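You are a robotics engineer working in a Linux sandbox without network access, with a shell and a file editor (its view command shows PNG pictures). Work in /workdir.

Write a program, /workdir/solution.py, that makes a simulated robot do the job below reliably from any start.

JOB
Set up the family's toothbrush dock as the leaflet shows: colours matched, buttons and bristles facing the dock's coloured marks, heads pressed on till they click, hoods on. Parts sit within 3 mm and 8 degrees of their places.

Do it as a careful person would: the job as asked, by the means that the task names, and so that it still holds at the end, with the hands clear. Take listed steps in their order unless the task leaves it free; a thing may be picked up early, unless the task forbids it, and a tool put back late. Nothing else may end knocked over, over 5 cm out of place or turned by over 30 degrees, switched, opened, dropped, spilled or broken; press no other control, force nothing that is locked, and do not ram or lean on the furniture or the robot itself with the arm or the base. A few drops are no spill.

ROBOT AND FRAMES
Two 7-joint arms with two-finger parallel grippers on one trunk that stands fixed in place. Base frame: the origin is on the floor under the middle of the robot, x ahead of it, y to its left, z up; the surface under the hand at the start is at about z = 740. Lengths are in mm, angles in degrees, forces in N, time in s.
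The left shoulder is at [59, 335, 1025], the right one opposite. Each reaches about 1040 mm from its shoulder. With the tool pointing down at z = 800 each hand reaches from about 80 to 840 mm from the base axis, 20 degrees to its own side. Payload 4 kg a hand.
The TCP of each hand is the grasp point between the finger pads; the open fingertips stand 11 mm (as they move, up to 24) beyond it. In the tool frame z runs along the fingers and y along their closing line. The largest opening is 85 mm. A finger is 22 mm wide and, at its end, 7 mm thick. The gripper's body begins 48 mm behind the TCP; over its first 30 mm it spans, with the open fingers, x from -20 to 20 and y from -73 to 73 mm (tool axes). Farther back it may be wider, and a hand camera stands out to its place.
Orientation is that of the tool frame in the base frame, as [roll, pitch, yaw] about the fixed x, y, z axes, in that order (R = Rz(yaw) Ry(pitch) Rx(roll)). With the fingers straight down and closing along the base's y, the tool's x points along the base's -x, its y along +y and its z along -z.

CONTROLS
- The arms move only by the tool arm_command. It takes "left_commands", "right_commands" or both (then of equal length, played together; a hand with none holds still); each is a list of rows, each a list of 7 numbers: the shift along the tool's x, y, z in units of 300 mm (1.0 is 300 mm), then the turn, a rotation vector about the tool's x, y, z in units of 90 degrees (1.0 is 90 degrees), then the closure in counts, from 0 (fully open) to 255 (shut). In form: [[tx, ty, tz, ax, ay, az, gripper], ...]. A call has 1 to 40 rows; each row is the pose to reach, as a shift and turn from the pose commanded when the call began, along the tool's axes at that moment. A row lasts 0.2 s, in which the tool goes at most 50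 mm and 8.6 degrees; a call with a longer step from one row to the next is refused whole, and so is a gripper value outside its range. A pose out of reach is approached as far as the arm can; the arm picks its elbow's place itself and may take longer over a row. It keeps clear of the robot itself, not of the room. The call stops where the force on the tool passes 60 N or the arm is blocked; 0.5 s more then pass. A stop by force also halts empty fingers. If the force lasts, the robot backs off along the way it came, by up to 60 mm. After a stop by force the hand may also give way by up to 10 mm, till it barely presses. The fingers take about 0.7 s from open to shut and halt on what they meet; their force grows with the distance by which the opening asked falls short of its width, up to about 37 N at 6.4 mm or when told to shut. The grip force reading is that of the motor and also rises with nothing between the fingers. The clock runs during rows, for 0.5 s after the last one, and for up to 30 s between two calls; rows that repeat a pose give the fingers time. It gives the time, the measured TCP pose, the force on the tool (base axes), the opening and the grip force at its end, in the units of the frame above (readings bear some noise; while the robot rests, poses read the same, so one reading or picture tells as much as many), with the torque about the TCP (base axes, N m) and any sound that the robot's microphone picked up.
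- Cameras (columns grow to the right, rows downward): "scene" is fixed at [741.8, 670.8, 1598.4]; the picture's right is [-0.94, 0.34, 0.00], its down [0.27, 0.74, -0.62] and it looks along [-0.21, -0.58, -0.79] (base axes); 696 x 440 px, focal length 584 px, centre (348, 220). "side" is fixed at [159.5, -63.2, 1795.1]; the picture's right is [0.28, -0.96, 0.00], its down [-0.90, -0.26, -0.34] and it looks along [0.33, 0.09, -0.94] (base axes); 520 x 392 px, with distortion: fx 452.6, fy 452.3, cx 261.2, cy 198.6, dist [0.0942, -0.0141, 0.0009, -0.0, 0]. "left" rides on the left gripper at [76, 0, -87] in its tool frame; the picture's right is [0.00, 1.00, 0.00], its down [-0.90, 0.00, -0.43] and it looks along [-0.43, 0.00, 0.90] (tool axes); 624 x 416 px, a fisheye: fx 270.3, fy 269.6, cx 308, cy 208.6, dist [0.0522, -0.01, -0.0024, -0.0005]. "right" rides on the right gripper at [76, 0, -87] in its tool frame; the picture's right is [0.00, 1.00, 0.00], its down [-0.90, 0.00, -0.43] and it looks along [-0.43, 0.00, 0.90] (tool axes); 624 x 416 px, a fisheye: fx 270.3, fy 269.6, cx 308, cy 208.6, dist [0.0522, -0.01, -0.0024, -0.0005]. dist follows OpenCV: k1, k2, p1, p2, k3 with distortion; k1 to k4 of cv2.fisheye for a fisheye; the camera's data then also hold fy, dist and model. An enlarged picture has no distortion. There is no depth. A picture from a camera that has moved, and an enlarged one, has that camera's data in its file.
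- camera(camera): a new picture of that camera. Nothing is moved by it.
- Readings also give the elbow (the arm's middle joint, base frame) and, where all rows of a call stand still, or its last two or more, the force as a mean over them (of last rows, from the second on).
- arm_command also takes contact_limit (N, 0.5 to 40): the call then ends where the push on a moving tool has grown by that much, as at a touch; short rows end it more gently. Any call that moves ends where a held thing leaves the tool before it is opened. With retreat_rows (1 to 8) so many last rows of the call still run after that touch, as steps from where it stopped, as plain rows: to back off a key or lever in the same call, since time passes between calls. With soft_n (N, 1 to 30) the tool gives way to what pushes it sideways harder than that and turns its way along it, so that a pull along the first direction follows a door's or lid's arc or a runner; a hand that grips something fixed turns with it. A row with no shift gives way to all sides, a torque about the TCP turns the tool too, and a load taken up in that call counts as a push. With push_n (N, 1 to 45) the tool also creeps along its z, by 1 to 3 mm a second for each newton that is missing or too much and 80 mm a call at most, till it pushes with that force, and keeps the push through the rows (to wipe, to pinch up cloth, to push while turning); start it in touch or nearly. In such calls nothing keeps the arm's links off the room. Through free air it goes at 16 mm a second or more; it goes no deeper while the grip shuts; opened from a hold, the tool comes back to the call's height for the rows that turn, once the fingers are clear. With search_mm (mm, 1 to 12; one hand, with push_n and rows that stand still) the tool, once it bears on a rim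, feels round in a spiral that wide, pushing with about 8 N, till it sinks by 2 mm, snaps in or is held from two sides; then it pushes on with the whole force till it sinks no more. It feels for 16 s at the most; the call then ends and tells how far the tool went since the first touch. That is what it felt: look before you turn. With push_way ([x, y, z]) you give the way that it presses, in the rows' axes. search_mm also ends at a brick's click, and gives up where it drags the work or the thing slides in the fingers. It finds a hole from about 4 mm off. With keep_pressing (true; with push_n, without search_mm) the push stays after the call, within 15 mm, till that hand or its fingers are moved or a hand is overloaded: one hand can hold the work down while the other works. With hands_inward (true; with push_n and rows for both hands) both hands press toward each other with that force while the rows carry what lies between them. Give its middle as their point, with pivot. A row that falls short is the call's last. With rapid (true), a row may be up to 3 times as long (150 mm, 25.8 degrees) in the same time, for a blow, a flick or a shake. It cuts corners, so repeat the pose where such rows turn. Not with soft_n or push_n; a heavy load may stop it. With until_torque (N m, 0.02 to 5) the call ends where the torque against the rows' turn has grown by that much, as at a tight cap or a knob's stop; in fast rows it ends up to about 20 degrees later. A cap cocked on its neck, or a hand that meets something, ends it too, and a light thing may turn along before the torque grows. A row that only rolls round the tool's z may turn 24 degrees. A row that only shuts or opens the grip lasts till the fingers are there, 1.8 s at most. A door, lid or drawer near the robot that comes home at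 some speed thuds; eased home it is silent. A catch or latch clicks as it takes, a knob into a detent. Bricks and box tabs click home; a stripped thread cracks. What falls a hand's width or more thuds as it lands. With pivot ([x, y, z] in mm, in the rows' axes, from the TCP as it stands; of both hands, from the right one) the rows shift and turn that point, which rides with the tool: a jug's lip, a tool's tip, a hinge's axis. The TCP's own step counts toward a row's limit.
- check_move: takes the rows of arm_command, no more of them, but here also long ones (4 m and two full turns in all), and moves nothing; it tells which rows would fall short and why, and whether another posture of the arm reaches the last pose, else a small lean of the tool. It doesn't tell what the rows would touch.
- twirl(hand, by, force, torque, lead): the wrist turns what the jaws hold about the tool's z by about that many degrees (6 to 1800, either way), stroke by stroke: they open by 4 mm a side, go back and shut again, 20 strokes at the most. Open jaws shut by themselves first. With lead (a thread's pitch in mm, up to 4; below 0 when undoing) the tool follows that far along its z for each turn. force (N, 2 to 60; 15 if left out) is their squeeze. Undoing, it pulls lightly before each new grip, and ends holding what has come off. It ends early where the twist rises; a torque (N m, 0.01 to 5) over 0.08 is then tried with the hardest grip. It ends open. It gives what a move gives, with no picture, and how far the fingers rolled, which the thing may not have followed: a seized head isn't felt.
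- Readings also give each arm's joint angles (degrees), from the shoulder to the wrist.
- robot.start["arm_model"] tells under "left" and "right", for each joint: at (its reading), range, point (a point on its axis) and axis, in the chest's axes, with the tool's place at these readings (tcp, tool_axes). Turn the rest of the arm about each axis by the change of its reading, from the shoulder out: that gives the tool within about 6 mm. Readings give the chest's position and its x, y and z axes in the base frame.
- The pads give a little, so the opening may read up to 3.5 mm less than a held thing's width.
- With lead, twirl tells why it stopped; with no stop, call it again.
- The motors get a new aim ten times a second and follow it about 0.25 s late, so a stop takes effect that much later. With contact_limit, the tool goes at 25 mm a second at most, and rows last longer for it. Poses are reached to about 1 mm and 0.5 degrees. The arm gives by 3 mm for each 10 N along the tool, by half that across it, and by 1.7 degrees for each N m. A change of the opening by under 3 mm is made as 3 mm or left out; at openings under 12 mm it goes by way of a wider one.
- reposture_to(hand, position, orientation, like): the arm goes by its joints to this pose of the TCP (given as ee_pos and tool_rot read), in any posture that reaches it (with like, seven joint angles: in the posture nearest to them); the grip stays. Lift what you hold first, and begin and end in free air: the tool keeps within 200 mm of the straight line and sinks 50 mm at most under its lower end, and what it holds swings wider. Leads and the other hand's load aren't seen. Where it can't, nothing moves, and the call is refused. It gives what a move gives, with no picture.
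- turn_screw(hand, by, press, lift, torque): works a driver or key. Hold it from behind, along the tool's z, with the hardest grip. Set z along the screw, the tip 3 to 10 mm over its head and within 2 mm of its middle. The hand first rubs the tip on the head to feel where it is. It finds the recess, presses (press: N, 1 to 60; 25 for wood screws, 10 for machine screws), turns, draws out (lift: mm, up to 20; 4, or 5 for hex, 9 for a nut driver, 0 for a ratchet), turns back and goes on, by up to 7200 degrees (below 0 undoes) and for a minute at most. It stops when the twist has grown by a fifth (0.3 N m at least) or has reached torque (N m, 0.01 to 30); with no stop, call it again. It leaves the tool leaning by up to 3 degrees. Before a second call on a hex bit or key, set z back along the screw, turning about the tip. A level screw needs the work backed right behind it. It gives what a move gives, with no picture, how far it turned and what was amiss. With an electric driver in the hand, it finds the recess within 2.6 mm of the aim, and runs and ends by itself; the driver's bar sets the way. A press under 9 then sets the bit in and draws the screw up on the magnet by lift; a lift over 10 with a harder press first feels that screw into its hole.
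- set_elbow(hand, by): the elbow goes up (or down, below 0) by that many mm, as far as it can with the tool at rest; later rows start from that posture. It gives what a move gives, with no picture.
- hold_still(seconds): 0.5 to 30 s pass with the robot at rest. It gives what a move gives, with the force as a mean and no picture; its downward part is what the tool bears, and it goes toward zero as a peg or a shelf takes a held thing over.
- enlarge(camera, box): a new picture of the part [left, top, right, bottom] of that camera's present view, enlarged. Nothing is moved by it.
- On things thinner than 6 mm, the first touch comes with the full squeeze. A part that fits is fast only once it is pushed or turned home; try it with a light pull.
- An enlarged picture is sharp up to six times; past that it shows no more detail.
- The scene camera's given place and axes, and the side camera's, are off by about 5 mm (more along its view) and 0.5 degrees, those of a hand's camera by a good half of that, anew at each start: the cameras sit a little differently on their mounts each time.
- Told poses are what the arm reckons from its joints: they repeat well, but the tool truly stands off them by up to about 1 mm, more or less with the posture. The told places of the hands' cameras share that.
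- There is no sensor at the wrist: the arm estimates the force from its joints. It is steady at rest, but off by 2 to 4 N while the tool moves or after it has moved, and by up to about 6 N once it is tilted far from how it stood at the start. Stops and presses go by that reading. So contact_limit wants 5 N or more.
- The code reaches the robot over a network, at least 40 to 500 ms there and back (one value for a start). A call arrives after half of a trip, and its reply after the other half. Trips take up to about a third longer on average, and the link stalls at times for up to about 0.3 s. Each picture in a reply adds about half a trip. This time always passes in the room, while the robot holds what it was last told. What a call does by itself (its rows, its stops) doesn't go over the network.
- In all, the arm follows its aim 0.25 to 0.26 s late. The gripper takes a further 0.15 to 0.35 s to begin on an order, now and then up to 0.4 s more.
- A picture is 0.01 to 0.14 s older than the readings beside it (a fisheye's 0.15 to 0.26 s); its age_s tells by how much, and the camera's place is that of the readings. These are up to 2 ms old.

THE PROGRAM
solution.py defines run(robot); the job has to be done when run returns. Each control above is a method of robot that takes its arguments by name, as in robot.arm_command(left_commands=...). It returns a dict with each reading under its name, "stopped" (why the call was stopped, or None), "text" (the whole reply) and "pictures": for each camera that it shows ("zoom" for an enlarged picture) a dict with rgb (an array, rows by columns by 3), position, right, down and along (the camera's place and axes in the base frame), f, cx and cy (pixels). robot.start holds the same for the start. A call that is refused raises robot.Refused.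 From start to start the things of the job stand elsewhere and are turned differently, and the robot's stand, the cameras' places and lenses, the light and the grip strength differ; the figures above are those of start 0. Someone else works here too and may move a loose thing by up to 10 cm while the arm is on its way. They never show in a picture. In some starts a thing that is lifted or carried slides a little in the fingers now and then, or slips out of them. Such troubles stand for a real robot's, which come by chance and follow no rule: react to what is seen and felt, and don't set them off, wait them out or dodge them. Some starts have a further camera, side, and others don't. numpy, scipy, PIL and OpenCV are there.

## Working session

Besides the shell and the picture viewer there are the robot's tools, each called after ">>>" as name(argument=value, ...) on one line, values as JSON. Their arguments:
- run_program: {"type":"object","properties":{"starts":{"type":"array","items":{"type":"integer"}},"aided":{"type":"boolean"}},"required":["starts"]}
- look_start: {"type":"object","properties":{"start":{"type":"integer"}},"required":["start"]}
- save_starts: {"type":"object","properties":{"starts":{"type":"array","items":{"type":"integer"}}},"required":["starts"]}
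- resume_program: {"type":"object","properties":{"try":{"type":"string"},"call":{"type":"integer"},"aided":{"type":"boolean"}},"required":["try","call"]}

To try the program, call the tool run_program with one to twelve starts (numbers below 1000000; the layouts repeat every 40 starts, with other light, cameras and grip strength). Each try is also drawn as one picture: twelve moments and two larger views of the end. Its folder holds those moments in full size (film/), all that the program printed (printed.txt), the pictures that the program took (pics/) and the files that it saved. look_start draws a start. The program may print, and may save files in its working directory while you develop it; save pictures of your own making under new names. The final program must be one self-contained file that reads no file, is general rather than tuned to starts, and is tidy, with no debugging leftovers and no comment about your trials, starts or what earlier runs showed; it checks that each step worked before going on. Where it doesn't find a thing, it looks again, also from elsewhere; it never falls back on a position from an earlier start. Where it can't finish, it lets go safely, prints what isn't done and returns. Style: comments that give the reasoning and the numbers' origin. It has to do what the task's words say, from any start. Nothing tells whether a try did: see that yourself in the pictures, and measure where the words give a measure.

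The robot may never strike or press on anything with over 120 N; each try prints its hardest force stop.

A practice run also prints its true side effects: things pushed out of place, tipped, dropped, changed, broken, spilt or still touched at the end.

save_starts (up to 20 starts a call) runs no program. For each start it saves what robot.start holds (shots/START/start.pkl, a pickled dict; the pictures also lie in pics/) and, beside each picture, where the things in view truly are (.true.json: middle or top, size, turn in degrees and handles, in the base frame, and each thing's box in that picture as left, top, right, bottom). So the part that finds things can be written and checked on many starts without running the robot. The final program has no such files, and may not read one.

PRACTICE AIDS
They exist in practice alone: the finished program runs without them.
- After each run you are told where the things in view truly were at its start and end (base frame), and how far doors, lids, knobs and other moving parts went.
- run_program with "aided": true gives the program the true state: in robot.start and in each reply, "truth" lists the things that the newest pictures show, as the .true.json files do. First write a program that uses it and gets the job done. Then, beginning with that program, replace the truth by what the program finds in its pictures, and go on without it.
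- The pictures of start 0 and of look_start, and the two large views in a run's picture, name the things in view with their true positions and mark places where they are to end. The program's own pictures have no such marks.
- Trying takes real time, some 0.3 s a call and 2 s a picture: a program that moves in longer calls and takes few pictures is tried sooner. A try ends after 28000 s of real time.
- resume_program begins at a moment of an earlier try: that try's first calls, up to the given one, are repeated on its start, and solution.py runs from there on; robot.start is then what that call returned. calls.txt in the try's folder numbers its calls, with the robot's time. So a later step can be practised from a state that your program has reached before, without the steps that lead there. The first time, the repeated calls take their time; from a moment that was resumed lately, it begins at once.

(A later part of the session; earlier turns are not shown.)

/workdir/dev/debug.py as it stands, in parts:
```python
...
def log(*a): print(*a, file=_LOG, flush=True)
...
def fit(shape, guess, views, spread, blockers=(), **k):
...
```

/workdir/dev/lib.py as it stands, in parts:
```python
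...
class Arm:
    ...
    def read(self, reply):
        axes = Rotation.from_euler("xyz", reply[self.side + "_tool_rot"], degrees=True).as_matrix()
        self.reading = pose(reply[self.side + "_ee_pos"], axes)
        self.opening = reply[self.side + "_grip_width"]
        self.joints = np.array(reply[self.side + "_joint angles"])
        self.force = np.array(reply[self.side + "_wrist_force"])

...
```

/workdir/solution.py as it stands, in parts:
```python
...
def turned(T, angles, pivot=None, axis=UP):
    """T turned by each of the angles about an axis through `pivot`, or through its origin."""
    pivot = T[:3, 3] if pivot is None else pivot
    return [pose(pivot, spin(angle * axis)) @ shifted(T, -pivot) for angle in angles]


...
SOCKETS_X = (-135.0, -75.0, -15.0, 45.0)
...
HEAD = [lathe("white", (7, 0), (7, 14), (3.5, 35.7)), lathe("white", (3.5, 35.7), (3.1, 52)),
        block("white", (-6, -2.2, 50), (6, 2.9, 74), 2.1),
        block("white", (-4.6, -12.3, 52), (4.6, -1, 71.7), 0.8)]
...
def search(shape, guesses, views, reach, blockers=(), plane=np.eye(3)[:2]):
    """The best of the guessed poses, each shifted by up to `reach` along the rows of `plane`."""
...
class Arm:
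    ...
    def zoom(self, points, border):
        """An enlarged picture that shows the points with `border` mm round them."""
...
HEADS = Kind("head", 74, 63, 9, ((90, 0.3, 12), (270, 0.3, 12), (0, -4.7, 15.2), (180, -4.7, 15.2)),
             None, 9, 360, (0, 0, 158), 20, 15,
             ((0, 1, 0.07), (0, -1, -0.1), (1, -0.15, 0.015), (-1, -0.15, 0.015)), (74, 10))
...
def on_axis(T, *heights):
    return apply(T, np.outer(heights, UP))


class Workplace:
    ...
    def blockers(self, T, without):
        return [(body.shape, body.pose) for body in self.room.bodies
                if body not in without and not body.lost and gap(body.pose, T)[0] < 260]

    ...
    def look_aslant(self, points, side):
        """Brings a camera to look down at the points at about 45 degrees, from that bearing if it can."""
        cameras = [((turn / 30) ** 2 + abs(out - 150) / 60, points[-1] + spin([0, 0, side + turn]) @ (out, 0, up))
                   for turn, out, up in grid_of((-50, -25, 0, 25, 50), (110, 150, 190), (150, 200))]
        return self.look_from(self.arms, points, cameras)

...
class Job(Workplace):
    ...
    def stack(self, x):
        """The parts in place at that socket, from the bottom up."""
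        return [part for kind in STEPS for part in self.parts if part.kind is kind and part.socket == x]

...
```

```bash
cd /workdir && f=runs/017_start4/log.txt; n=$(grep -n "didn't get where" $f | head -1 | cut -d: -f1); sed -n "$((n-14)),$((n+32))p" $f | cut -c1-200; grep -n "yellow ring" $f | head -5 | cut -c1-250
```

```text
      #344 l put (605.5 195.3 920.6 az-89 t10) e[ 0.2 -0.2  0.2] w25.5 F[-0.6 -0.9 -1.6] J[-10  44 -35  74  15  65  67]
      #345 l put (605.3 195.5 912.4 az-89 t10) e[-0.  0.  0.] w25.5 F[-0.3 -0.9 -1. ] J[-10  44 -34  75  15  64  67]
      #346 l put (605.2 195.4 880.8 az-89 t10) e[-0.1 -0.1  0.9] w25.5 F[-0.5 -0.8  0.3] J[-10  46 -34  78  16  60  67]
        truth pink handle [606 193 834] y-89 t0
      #347 l grip (605.3 195.4 880.1 az-89 t10) e w35.6 F[-0.8 -0.6  0. ] J[ -9  46 -33  78  16  60  66]
      #348 l let_go (605.3 195.9 927.2 az-89 t10) e[0.  0.5 0. ] w35.6 F[-1.   1.2 -0.7] J[ -9  43 -34  74  15  66  67]
CHECK pink handle -75.0 call 348
      #350 l look_from (493.6 257.0 1031.5 az-120 t-0) e[ 0.1 -0.2 -0.4] w85.1 F[ 0.5  0.  -0.8] J[-20  25 -45  85  18  77  94]
    fit79 measure (604.7 193.1 749.9 y-89.3 l0.0)>(604.7 193.2 749.9 y-91.5 l0.0) s=0.91 e=123
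    fit80 read_button (604.7 193.2 749.9 y-89.3 l0.0)>(604.8 193.1 749.9 y-88.9 l0.0) s=0.90 e=163
FILL collar ring 45.0 call 351 real 436
  TAKE red collar ring (529.2 141.0 740.0 y0.0 l0.0) right face [ 0.   0.  17.2] tilt 30 spare 16 cost 0.9 goal (606.9 73.2 889.6 y-14.3 l0.0)
      #353 l park (400.9 480.6 1030.3 az-0 t-0) e[0.9 0.6 0.3] w85.1 F[-0.3 -2.4 -0.3] J[-37  11 -15  97   3  72  21]
      #355 r take (529.6 139.6 813.3 az-1 t30) e[ 5.7 -1.4 -0.3] w32.8 F[-1.2  0.6  1.4] J[ 66  52  19  80  18  34 -71]
!! SETBACK the right hand didn't get where it was sent call 355
FILL collar ring -15.0 call 355 real 442
  TAKE yellow collar ring (473.8 -21.8 740.0 y0.0 l0.0) left face [15.   0.  17.2] tilt 10 spare 16 cost 0.0 goal (606.2 133.2 889.6 y-89.3 l0.0)
      #357 r park (400.6 -479.8 1031.2 az0 t0) e[0.6 0.2 1.2] w32.8 F[-1.7  1.4 -1.8] J[-19  10   6  98  -1  72  26]
        truth yellow ring [413   6 744] y16 t0
      #359 l take (470.2 -21.5 810.7 az15 t10) e[ 0.2  1.3 -2.2] w32.8 F[-1.3 -0.7  0.9] J[ 40  43  -8  91  21  44 -76]
    fit81 measure (464.0 -35.8 740.0 y0.0 l0.0)>(464.9 -36.1 740.0 y-0.0 l0.0) s=0.00 e=-32
!! SETBACK the yellow collar ring isn't where it was call 360
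FIND yellow collar ring (473.8 -21.8 740.0 y0.0 l0.0) call 360 real 449
      #362 l look_from (341.7 -21.6 926.0 az-0 t30) e[ 0.3  0.2 -0.6] w85.1 F[-0.8 -0.9 -0.6] J[  69   21   -1  114   45   43 -103]
      #365 l look_from (452.6 73.4 953.3 az-0 t0) e[-0.2 -0.1  0.3] w85.1 F[-1.3 -2.  -1.2] J[ 25  27 -12  90   6  64 -39]
      #368 l look_from (478.5 -117.1 935.4 az-0 t15) e[ 0.6 -0.1 -0.9] w85.1 F[-0.9 -0.4  0.5] J[ 50  40  -6  71  18  61 -62]
  suspects [(0.74, [412.0, 6.0, 740.0]), (0.47, [466.0, -318.0, 740.0])] lost: ['yellow collar ring']
      #371 l look_from (321.2 78.7 873.2 az-105 t0) e[-0.8 -0.4  0.2] w85.1 F[-0.8 -1.3 -0.5] J[ 12  28 -43 116  26  46  34]
      #374 l look_from (473.1 122.4 846.9 az-105 t30) e[-0.1 -0.1  0.3] w85.1 F[ 0.5 -0.8 -1.2] J[-27  53 -58 102  19  44  75]
      #377 l look_from (487.3 -16.3 873.3 az-105 t0) e[ 0.2 -0.2  0.3] w85.1 F[-0.8 -1.1 -0.7] J[ 19  47 -37  78  29  65  44]
    fit82 identify (412.4 5.7 740.0 y0.0 l0.0)>(412.2 5.3 739.8 y-3.2 l0.0) s=0.73 e=104
    fit83 identify (409.1 3.8 748.6 y44.0 l90.0)>(408.9 3.9 749.0 y46.4 l89.8) s=0.30 e=-22
    fit84 identify (414.9 9.4 748.6 y-136.0 l90.0)>(414.9 9.4 748.6 y-134.7 l90.8) s=0.29 e=-23
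  FOUND yellow collar ring lost=False (412.2 5.3 739.8 y-3.2 l0.0)
FILL collar ring -75.0 call 378 real 471
  TAKE pink collar ring (404.0 210.4 740.0 y0.0 l0.0) left face [75.   0.  17.2] tilt 10 spare 16 cost 0.3 goal (605.5 193.2 889.6 y-89.3 l0.0)
      #382 l take (402.7 206.7 812.3 az75 t10) e[-0.3  0.  -0.6] w33.2 F[-0.9 -1.1 -0.7] J[ 42  31  20 120  -1  33 -99]
    fit85 measure (404.0 209.7 740.0 y0.0 l0.0)>(404.4 210.3 741.2 y0.8 l0.0) s=1.00 e=54
      #384 l take (402.9 206.1 794.1 az75 t10) e[-0.4 -0.5 -0. ] w33.2 F[-1.8 -1.5 -0.5] J[ 42  34  19 120  -2  29 -99]
      #385 l take (403.3 206.8 769.5 az75 t10) e[-0.   0.2  0.4] w33.2 F[-1.3  0.   0.9] J[ 41  37  18 121  -3  25 -98]
    fit86 measure (404.4 210.3 741.2 y0.0 l0.0)>(404.4 210.3 741.2 y0.7 l0.0) s=0.99 e=107
      #387 l grip (403.4 206.8 769.4 az75 t10) e w16.7 F[-1.2  0.   0.8] J[ 41  37  18 121  -3  25 -98]
      #388 l take (403.4 206.5 783.3 az75 t10) e[ 0.1 -0.2  0.1] w16.7 F[-1.5 -0.4 -2.5] J[ 42  35  19 121  -2  28 -98]
  PUT call 388
        truth pink ring [405 209 758] y-67 t0
      #390 l carry_to_dock (453.9 217.8 783.0 az33 t10) e[ 0.3  0.  -0.3] w16.7 F[-1.6 -0.9 -1.1] J[ 26  35   6 119  14  21 -67]
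!! DROP pink collar ring at [453.9 217.8 783. ] call 390
1:        truth dock [607 118 757] y-89 t0; rinsing beaker [742 115 780] y44 t0; teal handle [682 335 825] y-91 t0; teal ring [388 -77 744] y-152 t0; bristle hood [522  77 754] y18 t0; pink handle [635 443 825] y-147 t0; pink ring [405 210 744] y-67 
351:        truth yellow ring [413   6 744] y16 t0
471:        truth yellow ring [413   5 758] y16 t0
474:        truth yellow ring [502  89 748] y-27 t90
575:        truth yellow ring [492  94 748] y-16 t90
```

```bash
cd /workdir && f=runs/017_start4/log.txt; grep -nE "truth.*(head|handle)|^FILL|^CHECK|off \(|seat \(|HEARD" $f | cut -c1-190 | sed -n '1,400p' | grep -vE "FILL collar|CHECK.*ring" | tail -95
```

```text
549:    fit121 comes_off (606.9 73.5 750.2 y-89.8 l0.0)>(606.1 73.9 750.3 y-89.7 l0.1) s=0.93 e=122
550:    fit122 comes_off (608.5 73.1 767.2 y-89.8 l0.0)>(606.5 73.3 768.0 y-87.9 l0.6) s=0.44 e=10
555:   seat (606.6 73.8 890.1 y-14.3 l0.0)
567:    fit126 see_on_seat (606.3 74.1 750.2 y-89.8 l0.0)>(606.2 74.3 750.9 y-89.9 l0.2) s=0.92 e=132
568:    fit127 see_on_seat (606.5 74.2 890.3 y-89.5 l0.2)>(606.3 74.4 890.6 y-90.2 l1.4) s=0.91 e=44
569:    fit128 see_on_seat (606.3 74.4 891.3 y-89.5 l0.2)>(606.0 74.5 890.9 y-90.6 l1.3) s=0.91 e=44
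570:   off (0.0 -0.0 0.3 y-0.7 l1.2)
647:   seat (606.8 134.0 888.1 y75.7 l0.0)
659:    fit144 see_on_seat (605.7 132.8 750.6 y-89.2 l0.0)>(606.1 132.7 750.4 y-89.0 l0.3) s=0.90 e=121
660:    fit145 see_on_seat (606.3 133.5 889.4 y-89.1 l0.3)>(606.0 133.3 890.3 y-88.6 l1.3) s=0.92 e=37
661:    fit146 see_on_seat (606.1 134.1 891.0 y-89.1 l0.3)>(605.6 133.4 890.8 y-88.8 l1.2) s=0.95 e=50
662:   off (0.6 -0.4 1.4 y0.4 l0.9)
663:FILL head 45.0 call 654 real 856
669:FILL head 45.0 call 660 real 864
682:   seat (606.5 74.3 898.4 y-89.3 l0.0)
690:      #683 r press (603.1 67.3 979.1 az90 t31) e[ 0.8 -0.  11.5] w14.7 F[-3.8  0.4 14.6] J[  0  58 -66  60  31  65  43] HEARD snap
694:CHECK head 45.0 call 686
696:    fit153 see_on_seat (605.9 74.1 750.2 y-14.3 l0.0)>(604.9 74.3 751.0 y-12.8 l0.2) s=0.84 e=80
697:    fit154 see_on_seat (605.4 73.9 899.6 y-87.8 l0.2)>(605.3 74.2 899.6 y-90.7 l0.5) s=0.89 e=72
698:    fit155 see_on_seat (606.0 74.5 898.8 y-87.8 l0.2)>(605.6 74.1 899.1 y-90.6 l0.5) s=0.89 e=72
699:   off (0.3 -0.6 -0.0 y-2.9 l0.6)
700:FILL head -15.0 call 689 real 918
705:FILL head -15.0 call 695 real 926
741:FILL head -75.0 call 729 real 983
747:FILL head -75.0 call 735 real 1001
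757:        truth head [ 518 -147  818] y-104 t0
759:        truth head [587 213 968] y-90 t0
761:        truth head [588 173 968] y-90 t0
763:   seat (606.5 193.6 898.2 y-89.3 l0.0)
768:        truth pink handle [607 193 837] y-89 t1; pink ring [608 193 896] y146 t1
775:      #759 l press (600.8 192.6 978.0 az1 t21) e[ 1.8 -1.7 17.8] w12.1 F[-2.4 -0.3 21.2] J[  9  25 -12  92  17  44 -30] HEARD snap
777:        truth head [603 193 935] y-89 t1
780:CHECK head -75.0 call 762
782:    fit175 see_on_seat (606.0 192.7 749.9 y-89.3 l0.0)>(605.5 192.9 750.7 y-88.9 l0.3) s=0.74 e=29
783:    fit176 see_on_seat (604.9 193.7 899.6 y-88.9 l0.3)>(604.6 193.1 900.0 y-89.1 l1.1) s=0.91 e=76
784:    fit177 see_on_seat (605.5 193.1 898.8 y-88.9 l0.3)>(605.2 192.9 898.9 y-89.1 l1.0) s=0.91 e=77
785:   off (0.0 -0.9 0.4 y-0.2 l0.9)
786:FILL head -135.0 call 765 real 1047
790:FILL head -135.0 call 770 real 1052
800:        truth head [ 506 -197  818] y-104 t0
803:        truth head [428 233 746] y-166 t91
804:      #783 l carry_to_dock (507.6 270.6 1011.4 az0 t20) e[ 1.  -0.  -0.2] w20.9 F[-2.1 -0.7 -0.3] J[-12  10 -25 106  12  45 -19] HEARD thud
827:FILL head -15.0 call 803 real 1106
845:FILL head -15.0 call 822 real 1138
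858:   seat (607.0 134.1 897.4 y-89.3 l0.0)
870:      #845 l press (599.4 133.5 978.6 az0 t31) e[ 1.  -3.6 17.6] w12.1 F[-3.4 -0.8 22.2] J[  9  25 -25  99  44  38 -60] HEARD snap
874:CHECK head -15.0 call 848
876:    fit200 see_on_seat (605.3 134.0 750.6 y75.7 l0.0)>(604.3 134.3 751.3 y76.3 l0.3) s=0.88 e=81
877:    fit201 see_on_seat (604.9 134.8 899.5 y-88.7 l0.3)>(604.8 134.3 900.1 y-90.8 l0.5) s=0.89 e=68
878:    fit202 see_on_seat (605.5 135.4 898.1 y-88.7 l0.3)>(605.2 134.1 899.2 y-103.0 l0.2) s=0.74 e=46
879:   off (1.1 -0.7 0.6 y-2.1 l0.7)
880:FILL head -135.0 call 851 real 1184
887:        truth head [429 232 746] y-156 t91
891:        truth head [428 232 761] y-157 t91
893:        truth head [ 405 -129  775] y161 t88
899:        truth head [ 407 -129  746] y15 t91
902:FILL head -135.0 call 869 real 1209
911:        truth head [ 407 -129  746] y11 t91
915:        truth head [ 407 -129  760] y10 t91
918:        truth head [ 605 -271  805] y-73 t2
923:        truth head [ 606 -274  777] y-72 t0
926:FILL head -135.0 call 889 real 1234
938:        truth head [ 607 -274  791] y-71 t0
940:        truth head [622 314 969] y-89 t0
942:        truth head [581 313 968] y-89 t0
944:   seat (605.5 253.8 898.6 y-89.3 l0.0)
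952:      #913 l press (600.5 263.1 977.7 az-90 t39) e[ 0.3 -0.1 11.3] w14.7 F[-0.9  1.2 18.6] J[-43  60 -73  73  19  71  75] HEARD snap
954:        truth head [602 253 935] y-90 t1
957:CHECK head -135.0 call 916
959:    fit216 see_on_seat (604.2 253.4 750.4 y45.7 l0.0)>(603.9 253.4 750.8 y44.8 l0.1) s=0.82 e=79
960:    fit217 see_on_seat (604.1 253.5 899.2 y-90.2 l0.1)>(603.9 253.5 899.7 y-89.5 l0.7) s=0.94 e=83
961:    fit218 see_on_seat (604.7 254.1 898.4 y-90.2 l0.1)>(604.1 253.5 899.2 y-89.5 l0.6) s=0.94 e=83
962:   off (0.6 -0.8 0.5 y0.7 l0.7)
963:FILL hood 45.0 call 919 real 1285
965:        truth pink handle [606 193 833] y-85 t0; pink ring [606 193 893] y141 t0; yellow ring [607 133 893] y-117 t0
981:   seat (603.0 74.8 947.5 y88.7 l0.0)
991:CHECK hood 45.0 call 941
993:    fit225 see_on_seat (606.7 73.7 750.2 y-89.3 l0.0)>(608.2 75.1 749.9 y-85.4 l1.0) s=0.64 e=48
994:    fit226 see_on_seat (602.0 73.2 947.5 y-85.4 l1.0)>(602.3 74.1 947.0 y-90.7 l0.3) s=0.92 e=62
995:    fit227 see_on_seat (601.4 72.6 948.5 y-85.4 l1.0)>(602.1 74.2 947.3 y-90.8 l0.5) s=0.93 e=62
996:   off (-1.4 1.0 -0.5 y-5.3 l0.8)
997:FILL hood -15.0 call 944 real 1330
1012:      #956 l carry_to_dock (572.2 127.3 1024.1 az-20 t10) e[-0.1  0.2 -0.1] w26.8 F[ 0.  -0.3 -0.5] J[ -1  32 -39  75  23  70 -18] HEARD thud
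1033:FILL hood -75.0 call 976 real 1382
1038:FILL hood -75.0 call 980 real 1392
1053:      #992 l carry_to_dock (620.4 231.3 1018.5 az-89 t30) e[ 0.1 -0.1 -0.1] w29.9 F[ 0.4 -0.1 -0.3] J[-34  57 -78  65  29  80  63] HEARD thud
1074:FILL hood -135.0 call 1012 real 1454
1079:FILL hood -135.0 call 1016 real 1466
1094:      #1027 l carry_to_dock (655.2 271.9 1038.5 az1 t20) e[ 0.1 -1.  -0. ] w26.8 F[-1.3  0.7 -0.7] J[-23  36 -54  76  39  65 -33] HEARD thud
1115:FILL hood -15.0 call 1047 real 1530
1118:FILL hood -75.0 call 1047 real 1532
1121:FILL hood -135.0 call 1047 real 1535
1124:FILL hood -15.0 call 1047 real 1538
1127:FILL hood -75.0 call 1047 real 1540
1130:FILL hood -135.0 call 1047 real 1543
```

```bash
cd /workdir && f=runs/017_start4/log.txt; ls runs/017_start4 | grep -v "^f[0-9]" | grep -v ^state; ls runs/017_start4/film; grep -n "truth" $f | grep -E "head \[ ?60[0-9]|handle \[60" | cut -c1-200; sed -n 845,879p $f | cut -c1-190
```

```text
calls.txt
film
film.png
fits.pkl
log.txt
pics
printed.txt
solution.py
00_0s.png
01_64s.png
02_125s.png
03_180s.png
04_286s.png
05_448s.png
06_700s.png
07_914s.png
08_1129s.png
09_1327s.png
10_1645s.png
11_1969s.png
110:        truth yellow handle [607 133 885] y-89 t1
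119:        truth yellow handle [607 133 834] y-89 t0
178:        truth teal handle [605 255 834] y-84 t1
202:        truth red handle [607  72 869] y-90 t0
210:        truth red handle [607  74 834] y-90 t0
328:        truth pink handle [605 195 887] y-88 t0
336:        truth pink handle [606 193 834] y-89 t0
768:        truth pink handle [607 193 837] y-89 t1; pink ring [608 193 896] y146 t1
777:        truth head [603 193 935] y-89 t1
918:        truth head [ 605 -271  805] y-73 t2
923:        truth head [ 606 -274  777] y-72 t0
938:        truth head [ 607 -274  791] y-71 t0
954:        truth head [602 253 935] y-90 t1
965:        truth pink handle [606 193 833] y-85 t0; pink ring [606 193 893] y141 t0; yellow ring [607 133 893] y-117 t0
FILL head -15.0 call 822 real 1138
  TAKE head (737.0 201.0 740.0 y-165.1 l0.0) left face [90.   0.3 12. ] tilt 30 spare 16 cost 0.2 goal (606.2 133.2 898.8 y-89.3 l0.0)
      #825 l take (735.1 208.6 866.5 az-75 t30) e[0.1 0.1 0.6] w27.9 F[ 0.5 -0.2 -0.2] J[-25  72 -69  56  38  64  55]
    fit195 measure (737.0 201.0 740.0 y-165.1 l0.0)>(737.2 200.6 739.8 y-165.1 l0.1) s=0.94 e=37
      #827 l take (735.1 207.3 845.6 az-75 t30) e[-0.1 -0.8 -0.2] w27.9 F[-0.2 -0.1 -0.2] J[-24  73 -68  57  39  63  55]
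      #828 l take (735.5 208.3 820.6 az-75 t30) e[ 0.3  0.2 -0.2] w27.9 F[-0.8  1.1  0.5] J[-24  75 -67  58  40  61  56]
    fit196 measure (737.2 200.6 739.8 y-165.1 l0.0)>(737.2 200.5 739.4 y-165.1 l0.1) s=0.86 e=66
      #830 l grip (735.7 208.1 821.0 az-75 t30) e w12.1 F[-0.8  1.1  0.4] J[-24  75 -67  58  40  61  56]
      #831 l take (735.6 208.2 835.3 az-75 t30) e[0.1 0.2 0.4] w12.1 F[-0.1  1.  -0.5] J[-24  74 -67  58  39  62  56]
  PUT call 831
      #833 l carry_to_dock (552.8 152.9 1011.6 az1 t30) e[-0.3  0.4 -0.5] w12.1 F[-0.6  0.2 -0.3] J[  4  17 -30 104  38  41 -57]
      #835 l measure_stack (553.3 112.5 1012.1 az0 t30) e[-0.3 -0.1  0. ] w12.1 F[-1.   1.2 -0.2] J[ 10  20 -30 100  40  44 -62]
    fit197 measure_stack (606.3 133.0 750.6 y75.7 l0.0)>(606.1 133.2 749.2 y75.9 l0.2) s=0.75 e=104
   seat (607.0 134.1 897.4 y-89.3 l0.0)
    fit198 measure_load (561.2 112.7 930.5 y-89.6 l0.2)>(561.4 112.2 930.4 y-89.1 l0.8) s=0.87 e=29
    fit199 measure_load (561.2 112.7 930.5 y-89.6 l0.2)>(561.3 112.2 927.3 y-89.5 l1.0) s=0.84 e=28
      #838 l put (599.1 133.5 1012.8 az-0 t30) e[-0.4 -0.2 -0. ] w12.1 F[-1.5 -0.2 -0.2] J[  6  24 -29  94  39  45 -54]
      #839 l put (599.2 133.6 1004.6 az-0 t29) e[-0.3 -0.1 -0.2] w12.1 F[-1.9 -0.1  0.7] J[  7  24 -29  94  40  44 -55]
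        truth yellow ring [608 134 896] y-121 t0
      #840 l put (600.1 134.2 991.0 az0 t30) e[ 0.6  0.5 13.7] w12.1 F[-1.6 -0.5 -1.5] J[  8  25 -27  96  41  42 -58] STOP the force on the tool changed by as much
      #841 l press (599.7 133.0 988.3 az0 t30) e[-0.4 -1.2  3.3] w12.1 F[-1.7  0.9  3.8] J[  8  25 -27  96  42  42 -58]
      #842 l press (600.6 133.8 985.6 az0 t30) e[ 0.1 -1.6  6.6] w12.1 F[-2.4 -0.6  8.1] J[  8  25 -26  97  42  41 -58]
        truth yellow ring [610 134 893] y-121 t1
      #843 l press (601.1 133.6 984.8 az0 t31) e[ 1.1 -2.2 11.8] w12.1 F[-1.7 -0.4 13.9] J[  9  25 -26  97  43  40 -59]
      #844 l press (600.7 133.5 983.6 az0 t31) e[ 1.7 -2.9 16.6] w12.1 F[-1.8  0.3 19.5] J[  9  25 -26  98  43  39 -60]
      #845 l press (599.4 133.5 978.6 az0 t31) e[ 1.  -3.6 17.6] w12.1 F[-3.4 -0.8 22.2] J[  9  25 -25  99  44  38 -60] HEARD snap
      #846 l press (598.6 133.7 978.7 az0 t30) e[-0.8  0.2  0.1] w12.1 F[-1.7 -0.5  0.3] J[  9  25 -25  98  43  39 -60]
      #847 l grip (598.6 133.7 978.7 az0 t30) e w22.0 F[-1.5 -0.2 -0.2] J[  9  25 -25  98  43  39 -60]
      #848 l let_go (599.0 133.5 1004.2 az0 t31) e[ 0.1 -0.1  0.5] w22.0 F[-2.3  0.2 -0.7] J[  8  24 -27  96  40  42 -56]
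CHECK head -15.0 call 848
      #850 l look_from (477.2 199.7 1056.3 az30 t45) e[ 0.2 -0.1  0.1] w85.1 F[-1.9 -0.8 -0.7] J[  30   10  -19  112   56   62 -108]
    fit200 see_on_seat (605.3 134.0 750.6 y75.7 l0.0)>(604.3 134.3 751.3 y76.3 l0.3) s=0.88 e=81
    fit201 see_on_seat (604.9 134.8 899.5 y-88.7 l0.3)>(604.8 134.3 900.1 y-90.8 l0.5) s=0.89 e=68
    fit202 see_on_seat (605.5 135.4 898.1 y-88.7 l0.3)>(605.2 134.1 899.2 y-103.0 l0.2) s=0.74 e=46
   off (1.1 -0.7 0.6 y-2.1 l0.7)
```

View /workdir/runs/017_start4/film.png

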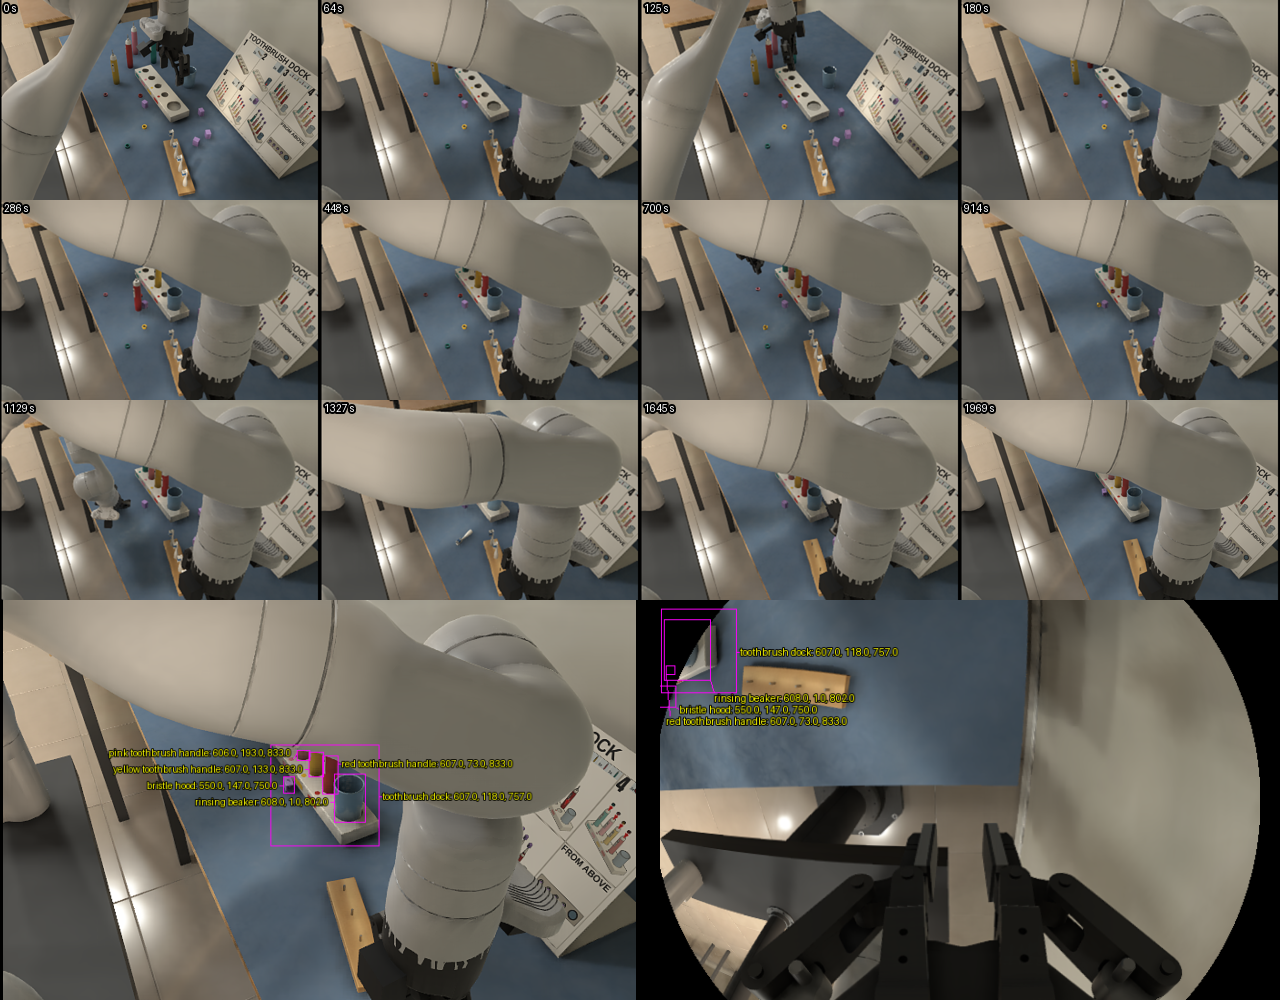

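```bash
cd /workdir && f=runs/017_start4/log.txt; sed -n 663,699p $f | cut -c1-175; sed -n 963,996p $f | cut -c1-175; cat runs/017_start4/printed.txt | tail -5
```

```text
FILL head 45.0 call 654 real 856
  TAKE head (482.3 -293.0 756.0 y76.0 l0.0) right face [180.   -4.7  15.2] tilt 30 spare 16 cost 2.2 goal (606.9 73.2 898.8 y-89.3 l0.0)
      #656 l park (399.7 479.6 1030.7 az0 t-0) e[-0.3 -0.4  0.7] w85.1 F[-0.2  0.2 -0.2] J[-53  13 -36  97   8  72  15]
      elbow left J[-53  13 -36  97   8  72  15]
      #659 r take (488.9 -286.4 881.4 az-104 t30) e[ 0.2 -0.1 -0.5] w31.7 F[0.2 3.  0.5] J[  44   42   36   92    4   66 -119]
    fit147 measure (483.7 -293.0 756.0 y-104.0 l0.0)>(483.9 -293.0 755.8 y-103.8 l0.1) s=0.89 e=33
FILL head 45.0 call 660 real 864
  TAKE head (483.9 -293.0 755.8 y-103.8 l0.0) right face [180.   -4.7  15.2] tilt 30 spare 16 cost 1.4 goal (606.9 73.2 898.8 y-89.3 l0.0)
      #664 r take (477.4 -299.7 881.9 az76 t30) e[-0.  -0.1  0.1] w31.7 F[-1.5  0.1 -0.5] J[-61  55 -75 111  34  45  52]
    fit148 measure (483.2 -293.0 755.8 y-103.8 l0.0)>(483.1 -293.2 755.6 y-103.2 l0.1) s=0.92 e=32
      #666 r take (476.4 -299.7 861.4 az77 t30) e[-0.3  0.3 -0.1] w31.7 F[-2.1  1.9 -0.1] J[-60  57 -73 112  36  43  53]
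      #667 r take (476.8 -299.4 836.6 az77 t30) e[0.1 0.6 0.1] w31.7 F[-2.9  0.3 -0.8] J[-59  59 -70 112  38  40  53]
    fit149 measure (483.5 -293.6 755.6 y-103.2 l0.0)>(483.2 -293.5 755.6 y-102.8 l0.2) s=0.85 e=57
      #669 r grip (476.8 -299.7 836.5 az77 t30) e w15.2 F[-2.4  0.2 -1.1] J[-59  59 -70 112  38  40  53]
      #670 r take (476.8 -299.8 861.6 az77 t30) e[0.1 0.  0.1] w15.2 F[-2.2  2.4 -1. ] J[-60  57 -72 111  36  43  53]
  PUT call 670
      #673 r carry_to_dock (582.6 20.5 1012.2 az91 t30) e[-0.2 -0.   0.5] w15.2 F[-3.   1.5 -2. ] J[ -8  54 -70  66  29  67  44]
      #675 r measure_stack (623.1 21.1 1012.3 az91 t30) e[0.4 0.1 0.6] w15.2 F[-3.   0.  -2.6] J[ -4  58 -69  55  31  72  47]
    fit150 measure_stack (606.1 73.9 750.2 y-14.3 l0.0)>(606.2 73.9 749.7 y-14.7 l0.1) s=0.76 e=111
   seat (606.5 74.3 898.4 y-89.3 l0.0)
    fit151 measure_load (628.0 28.7 931.6 y-89.3 l0.1)>(628.1 29.2 931.6 y-88.9 l1.0) s=0.91 e=22
    fit152 measure_load (628.0 28.7 931.6 y-89.3 l0.1)>(628.7 28.7 911.5 y-89.6 l2.1) s=0.77 e=17
      #678 r put (602.9 66.4 1013.7 az90 t30) e[-0.1 -0.4  0.4] w15.2 F[-2.7  0.6 -1.2] J[  1  57 -68  54  30  72  43]
      #679 r put (602.6 66.6 1005.7 az90 t30) e[-0.4 -0.2  0.4] w15.2 F[-3.3  2.  -0.8] J[  1  58 -67  55  31  70  43]
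      #680 r put (603.1 67.7 985.6 az90 t30) e[0.1 0.9 7.8] w14.7 F[-2.9  1.2 -0.1] J[  0  58 -67  58  31  67  43] STOP the force on the tool changed by as much
      #681 r press (603.1 67.9 985.4 az90 t30) e[0.  0.2 5.8] w14.7 F[-2.9  0.9  7.9] J[  0  58 -67  58  31  66  43]
      #682 r press (603.9 67.9 984.1 az90 t31) e[ 0.8  0.4 10.5] w14.7 F[-1.9  0.7 13. ] J[  0  58 -67  59  31  66  43]
      #683 r press (603.1 67.3 979.1 az90 t31) e[ 0.8 -0.  11.5] w14.7 F[-3.8  0.4 14.6] J[  0  58 -66  60  31  65  43] HEARD snap
      #684 r press (602.9 66.7 979.2 az90 t30) e[-0.2 -0.6  0.1] w14.7 F[-2.7  0.8  0.2] J[  0  58 -66  59  31  65  43]
      #685 r grip (602.9 66.7 979.3 az90 t30) e w24.9 F[-2.5  1.2  0. ] J[  0  58 -66  59  31  65  43]
      #686 r let_go (602.9 66.5 1005.4 az90 t30) e[-0.1 -0.5  0.2] w24.9 F[-2.9  1.  -0.2] J[  0  57 -67  56  30  69  43]
CHECK head 45.0 call 686
      #688 r look_from (469.4 84.9 1068.6 az90 t15) e[-0.5 -0.4 -0. ] w84.7 F[-2.5  0.2 -1.6] J[ 12  42 -63  62  30  81  27]
    fit153 see_on_seat (605.9 74.1 750.2 y-14.3 l0.0)>(604.9 74.3 751.0 y-12.8 l0.2) s=0.84 e=80
    fit154 see_on_seat (605.4 73.9 899.6 y-87.8 l0.2)>(605.3 74.2 899.6 y-90.7 l0.5) s=0.89 e=72
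    fit155 see_on_seat (606.0 74.5 898.8 y-87.8 l0.2)>(605.6 74.1 899.1 y-90.6 l0.5) s=0.89 e=72
   off (0.3 -0.6 -0.0 y-2.9 l0.6)
FILL hood 45.0 call 919 real 1285
  TAKE hood (599.4 -170.8 740.0 y30.0 l0.0) left face [270.    0.   17.5] tilt 20 spare 16 cost 0.0 goal (602.1 73.1 947.8 y90.7 l0.0)
        truth pink handle [606 193 833] y-85 t0; pink ring [606 193 893] y141 t0; yellow ring [607 133 893] y-117 t0
      #922 l take (587.8 -152.6 818.8 az-60 t20) e[-1.  -0.1 -0.1] w33.7 F[-0.4 -0.3 -0.1] J[ 24  60 -36  64  34  45   1]
    fit219 measure (600.8 -170.8 740.0 y30.0 l0.0)>(601.0 -171.2 740.5 y33.7 l0.0) s=1.00 e=46
    fit220 measure (600.8 -170.8 740.0 y120.0 l0.0)>(601.5 -169.2 740.7 y123.5 l0.1) s=0.61 e=16
      #924 l take (597.2 -166.3 799.8 az-56 t20) e[-0.4 -0.2  0.3] w33.7 F[-0.2  0.9  0.9] J[ 27  62 -33  61  34  44  -4]
      #925 l take (597.2 -166.2 773.6 az-56 t20) e[-0.4 -0.1 -0.8] w33.2 F[-0.2  0.8  1.4] J[ 27  64 -32  62  34  42  -4]
    fit221 measure (601.4 -171.2 740.5 y33.7 l0.0)>(601.1 -171.1 740.0 y33.8 l0.1) s=0.94 e=86
      #927 l grip (597.4 -166.3 774.1 az-56 t20) e w17.6 F[-0.4  0.8  1.4] J[ 27  64 -32  62  34  42  -4]
      #928 l take (597.5 -166.4 788.1 az-56 t20) e[ 0.  -0.2 -0. ] w17.6 F[-0.9  0.7 -1.8] J[ 27  63 -32  62  34  43  -4]
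  PUT call 928
        truth bristle hood [ 601 -171  768] y34 t0
      #931 l carry_to_dock (566.0 92.0 1018.4 az0 t20) e[ 0.2 -0.7 -0. ] w17.6 F[-0.9  0.5  0.2] J[ 21  24 -15  85  21  56 -43]
        truth bristle hood [572  92 998] y90 t0
      #933 l measure_stack (565.5 52.5 1018.5 az0 t20) e[-0.7 -0.2  0.1] w17.6 F[-0.9  1.4 -0.2] J[ 26  27 -14  81  22  58 -47]
        truth bristle hood [572  53 998] y90 t0
    fit222 measure_stack (607.3 73.9 750.2 y-89.3 l0.0)>(607.0 73.2 749.9 y-91.3 l0.3) s=0.60 e=55
   seat (603.0 74.8 947.5 y88.7 l0.0)
    fit223 measure_load (571.9 52.6 984.8 y90.4 l0.2)>(571.9 52.8 984.8 y90.2 l0.2) s=0.99 e=23
    fit224 measure_load (571.9 52.6 984.8 y90.4 l0.2)>(571.9 52.8 985.0 y90.2 l0.2) s=0.98 e=23
      #936 l put (597.1 74.5 1020.6 az-1 t20) e[ 0.3 -0.2  0.6] w17.6 F[-2.6  0.4  0.4] J[ 21  29 -15  77  21  59 -40]
      #937 l put (597.1 75.0 1011.9 az-1 t20) e[ 0.3  0.3 -0.1] w17.6 F[-0.5  0.2  0.2] J[ 21  29 -15  79  21  57 -41]
      #938 l put (597.0 74.8 980.7 az-1 t20) e[0.2 0.1 1.2] w17.6 F[-1.8 -1.   2.8] J[ 22  30 -14  82  22  52 -43]
      #939 l put (596.9 74.8 980.7 az-1 t20) e[-0.1  0.   0. ] w17.6 F[-1.8 -1.   1.1] J[ 22  30 -14  82  22  52 -43]
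        truth bristle hood [603  74 961] y89 t0
      #940 l grip (596.9 74.8 980.7 az-1 t20) e w27.9 F[-1.8 -0.9  0.4] J[ 22  30 -14  82  22  52 -43]
      #941 l let_go (597.1 75.0 1008.9 az-1 t20) e[0.2 0.2 0.4] w27.9 F[-0.5 -0.3 -0.7] J[ 21  29 -14  79  21  57 -41]
CHECK hood 45.0 call 941
      #943 l look_from (473.8 138.1 1011.1 az15 t45) e[-0.  -0.5  0.9] w85.1 F[-2.5 -0.6 -0.1] J[  52   12    1  120   62   46 -110]
    fit225 see_on_seat (606.7 73.7 750.2 y-89.3 l0.0)>(608.2 75.1 749.9 y-85.4 l1.0) s=0.64 e=48
    fit226 see_on_seat (602.0 73.2 947.5 y-85.4 l1.0)>(602.3 74.1 947.0 y-90.7 l0.3) s=0.92 e=62
    fit227 see_on_seat (601.4 72.6 948.5 y-85.4 l1.0)>(602.1 74.2 947.3 y-90.8 l0.5) s=0.93 e=62
   off (-1.4 1.0 -0.5 y-5.3 l0.8)
Setback: the hood is out of the fingers' reach.
Setback: the hood is out of the fingers' reach.
Setback: the hood is out of the fingers' reach.
Setback: the hood is out of the fingers' reach.
Not done: yellow's hood, pink's hood, teal's hood.
```

```bash
cd /workdir && cat > slips.py <<'E'
import sys,re,glob
# lists natural slips: the moves between the grip and the slip
for r in sys.argv[1:]:
    L=open(glob.glob(f'runs/{r}*')[0]+'/log.txt').read().split('\n')
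    for i,l in enumerate(L):
        if 'slipped out' in l:
            j=max(k for k in range(i) if L[k].startswith('  TAKE'))
            seg=L[j:i]
            if any('DROP' in s for s in seg): continue
            g=max(k for k,s in enumerate(seg) if ' grip ' in s)
            print(r,l[11:].replace('slipped out of the fingers',''), re.sub(r' +',' ',seg[0].split(')')[1])[:45])
            for s in seg[g:]:
                if s.lstrip().startswith('#'): print('    ',re.sub(r' e\[.*?\]| e | F\[.*?\]| J\[.*?\]',' ',s.strip())[:130])
E
python3 slips.py 013_start0 013_start1 014_start0 014_start1 015_start2 015_start3 016_start2 016_start3 017_start4 017_start5
```

```text
013_start0 the pink collar ring  call 184  left face (np.float64(105.0
     #182 l grip (431.5 394.8 769.7 az 105 t 10) w17.2  
     #183 l take (431.6 395.0 803.4 az 105 t 10)  w17.2  
     #184 l measure_seat (462.4 363.8 853.1 az 89 t 10)  w12.3   STOP stopped in row 5 (left hand): the held thing left the tool;
013_start0 etback(f"the {thing} ")  left face (np.float64(105.0
     #182 l grip (431.5 394.8 769.7 az 105 t 10) w17.2  
     #183 l take (431.6 395.0 803.4 az 105 t 10)  w17.2  
     #184 l measure_seat (462.4 363.8 853.1 az 89 t 10)  w12.3   STOP stopped in row 5 (left hand): the held thing left the tool;
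013_start0 Setback: the pink collar ring   left face (np.float64(105.0
     #182 l grip (431.5 394.8 769.7 az 105 t 10) w17.2  
     #183 l take (431.6 395.0 803.4 az 105 t 10)  w17.2  
     #184 l measure_seat (462.4 363.8 853.1 az 89 t 10)  w12.3   STOP stopped in row 5 (left hand): the held thing left the tool;
014_start0 the teal handle  call 164  left face [ 0. 0. 26.5] tilt 20 spare 16 cos
     #163 l grip (603.4 412.3 873.3 az-42 t20) w25.5  
     #164 l take (603.8 412.1 903.4 az-42 t20)  w17.6   STOP  4 (left hand): the held thing left the tool; the commanded pose is now th
016_start2 the teal handle  call 206  left face [30. 0. 26.5] tilt 20 spare 16 cos
     #203 l grip (689.8 328.6 873.9 az-74 t20) w25.5  
     #204 l take (689.8 328.4 903.4 az-74 t20)  w25.3  
     #206 l carry_to_dock (689.9 328.2 904.0 az-74 t20)  w16.7   STOP the held thing left the tool; the comman
016_start3 the red collar ring  call 256  right face [105. 0. 17.2] tilt 10 spare 16 c
     #253 r grip (468.8 -22.8 769.0 az105 t10) w17.2  
     #254 r take (468.8 -22.4 803.6 az105 t10)  w17.2  
     #256 r carry_to_dock (494.6 -18.0 803.0 az80 t10)  w12.5   STOP the held thing left the tool; the comman
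016_start3 the head  call 391  right face [90. 0.3 12. ] tilt 20 spare 16 c
     #388 r grip (556.3 -334.4 836.0 az-21 t20) w11.9  
     #389 r take (556.0 -334.2 861.3 az-21 t20)  w11.9  
     #391 r carry_to_dock (554.1 52.0 1000.0 az-1 t20)  w2.6   STOP the held thing left the tool; the comman HEARD thud
017_start4 the pink handle  call 276  left face [30. 0. 26.5] tilt 10 spare 16 cos
     #273 l grip (474.2 288.2 872.9 az-105 t10) w25.5  
     #274 l take (474.2 288.3 886.6 az-105 t10)  w25.5  
     #276 l carry_to_dock (560.1 195.1 935.1 az-59 t10)  w14.7   STOP the held thing left the tool; the comman
017_start4 the pink handle  call 309  left face [ 0. 0. 26.5] tilt 10 spare 16 cos
     #306 l grip (524.8 193.0 873.1 az-83 t10) w25.5  
     #307 l take (524.7 193.0 887.3 az-83 t10)  w25.5  
     #309 l carry_to_dock (524.2 193.0 926.1 az-83 t10)  w14.7   STOP the held thing left the tool; the comman
```

```bash
cd /workdir && cat build.py && ls runs/017_start4/state10* && cat > dev/h1.py <<'E'
def _all(tag):
    tr = _LAST[0].get('truth') or []
    tr = tr['things'] if isinstance(tr, dict) else tr
    log('TRUTH', tag, len(tr), '; '.join(f"{t['name'].replace('toothbrush ', '').replace('collar ', '')} {np.array(t.get('centre', [0,0,0])).astype(int)} y{t.get('yaw')} t{t.get('tilt')}" for t in tr if ('head' in t['name'] and 'rack' not in t['name']) or 'handle' in t['name'] or 'hood' in t['name']))
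def _HOOK(job):
    for x in SOCKETS_X:
        head = [p for p in job.stack(x) if p.kind is HEADS][0]
        pts = on_axis(head.pose, 40, 74)
        for side in (180, 120):
            v = job.look_aslant(pts, side).zoom(pts, 8); _all(f'{x} {side}')
            bl = job.blockers(head.pose, [head])
            g = search(HEAD, turned(head.pose, np.arange(-20, 21, 4)), [v], 4, bl)
            r = fit(HEAD, g, [v], (2, 2, 1, 1, 1, 8), bl)
E
python3 build.py dev/debug.py dev/h1.py runs/017_start4/state1047.pkl; grep -n "_HOOK" solution.py
```

```text
"""build.py [debug files...] [stateNNNN.pkl to resume from]"""
import sys,glob
src=''.join(open(f).read() for f in sorted(glob.glob('/workdir/dev/src/*.py')))
extra=''.join('\n\n'+(f'_RESUME = {open(f,"rb").read()!r}\n' if f.endswith('.pkl') else open(f).read()) for f in sys.argv[1:])
open('/workdir/solution.py','w').write(src.rstrip('\n')+'\n'+extra)
open('/workdir/dev/lib.py','w').write(src)
runs/017_start4/state1012.pkl
runs/017_start4/state1016.pkl
runs/017_start4/state1029.pkl
runs/017_start4/state1047.pkl
2154:_RESUME = None; _HOOK = None; _JOB = []
2163:        if _HOOK: _HOOK(job)
2173:def _HOOK(job):
```

>>> resume_program(try="017_start4", call=1049, aided=true)

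```text
start 4: the program ran to its end; ended at 1974 s after 4 calls; force stops 0; side effects: none; picture: runs/018_start4/film.png
truly, at the start (base frame, mm): toothbrush dock middle [607.0, 118.0, 757.0], turned -89.0 degrees; rinsing beaker middle [742.0, 115.0, 780.0], turned 44.0 degrees; teal toothbrush handle middle [682.0, 335.0, 825.0], turned -91.0 degrees; teal collar ring middle [388.0, -77.0, 744.0], turned -152.0 degrees; bristle hood middle [522.0, 77.0, 754.0], turned 18.0 degrees; pink toothbrush handle middle [635.0, 443.0, 825.0], turned -147.0 degrees; pink collar ring middle [405.0, 210.0, 744.0], turned -67.0 degrees; bristle hood middle [693.0, -58.0, 754.0], turned 172.0 degrees; yellow toothbrush handle middle [473.0, 267.0, 825.0], turned -43.0 degrees; yellow collar ring middle [475.0, -22.0, 744.0], turned 15.0 degrees; bristle hood middle [655.0, -161.0, 754.0], turned -19.0 degrees; red toothbrush handle middle [570.0, 350.0, 825.0], turned -112.0 degrees; red collar ring middle [530.0, 141.0, 744.0], turned 39.0 degrees; bristle hood middle [601.0, -171.0, 754.0], turned 34.0 degrees; toothbrush head middle [518.0, -148.0, 793.0], turned -104.0 degrees; toothbrush head middle [506.0, -196.0, 793.0], turned -104.0 degrees
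truly, at the end (base frame, mm): toothbrush dock middle [607.0, 118.0, 757.0], turned -89.0 degrees; rinsing beaker middle [608.0, 1.0, 802.0], turned -15.0 degrees; teal toothbrush handle middle [605.0, 253.0, 833.0], turned -84.0 degrees; teal collar ring middle [605.0, 253.0, 893.0], turned -107.0 degrees; bristle hood middle [550.0, 147.0, 750.0], turned 168.0 degrees; pink toothbrush handle middle [606.0, 193.0, 833.0], turned -85.0 degrees; pink collar ring middle [606.0, 193.0, 893.0], turned 141.0 degrees; bristle hood middle [702.0, 250.0, 749.0], turned -73.0 degrees; yellow toothbrush handle middle [607.0, 133.0, 833.0], turned -87.0 degrees; bristle hood middle [621.0, 223.0, 788.0], turned -89.0 degrees; red toothbrush handle middle [607.0, 73.0, 833.0], turned -89.0 degrees; bristle hood middle [603.0, 74.0, 961.0], turned 89.0 degrees; toothbrush head middle [603.0, 193.0, 935.0], turned -88.0 degrees; toothbrush head middle [602.0, 253.0, 935.0], turned -90.0 degrees; toothbrush head middle [604.0, 133.0, 935.0], turned -77.0 degrees; toothbrush head middle [605.0, 74.0, 935.0], turned -90.0 degrees
~^^^^^^^^^^^
  File "solution.py", line 1448, in look_aslant
    return self.look_from(self.arms, points, cameras)
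           ~~~~~~~~~~~~~~^^^^^^^^^^^^^^^^^^^^^^^^^^^^
  File "solution.py", line 1302, in look_from
    raise Setback("no place to look from")
<run_path>.Setback: no place to look from
```

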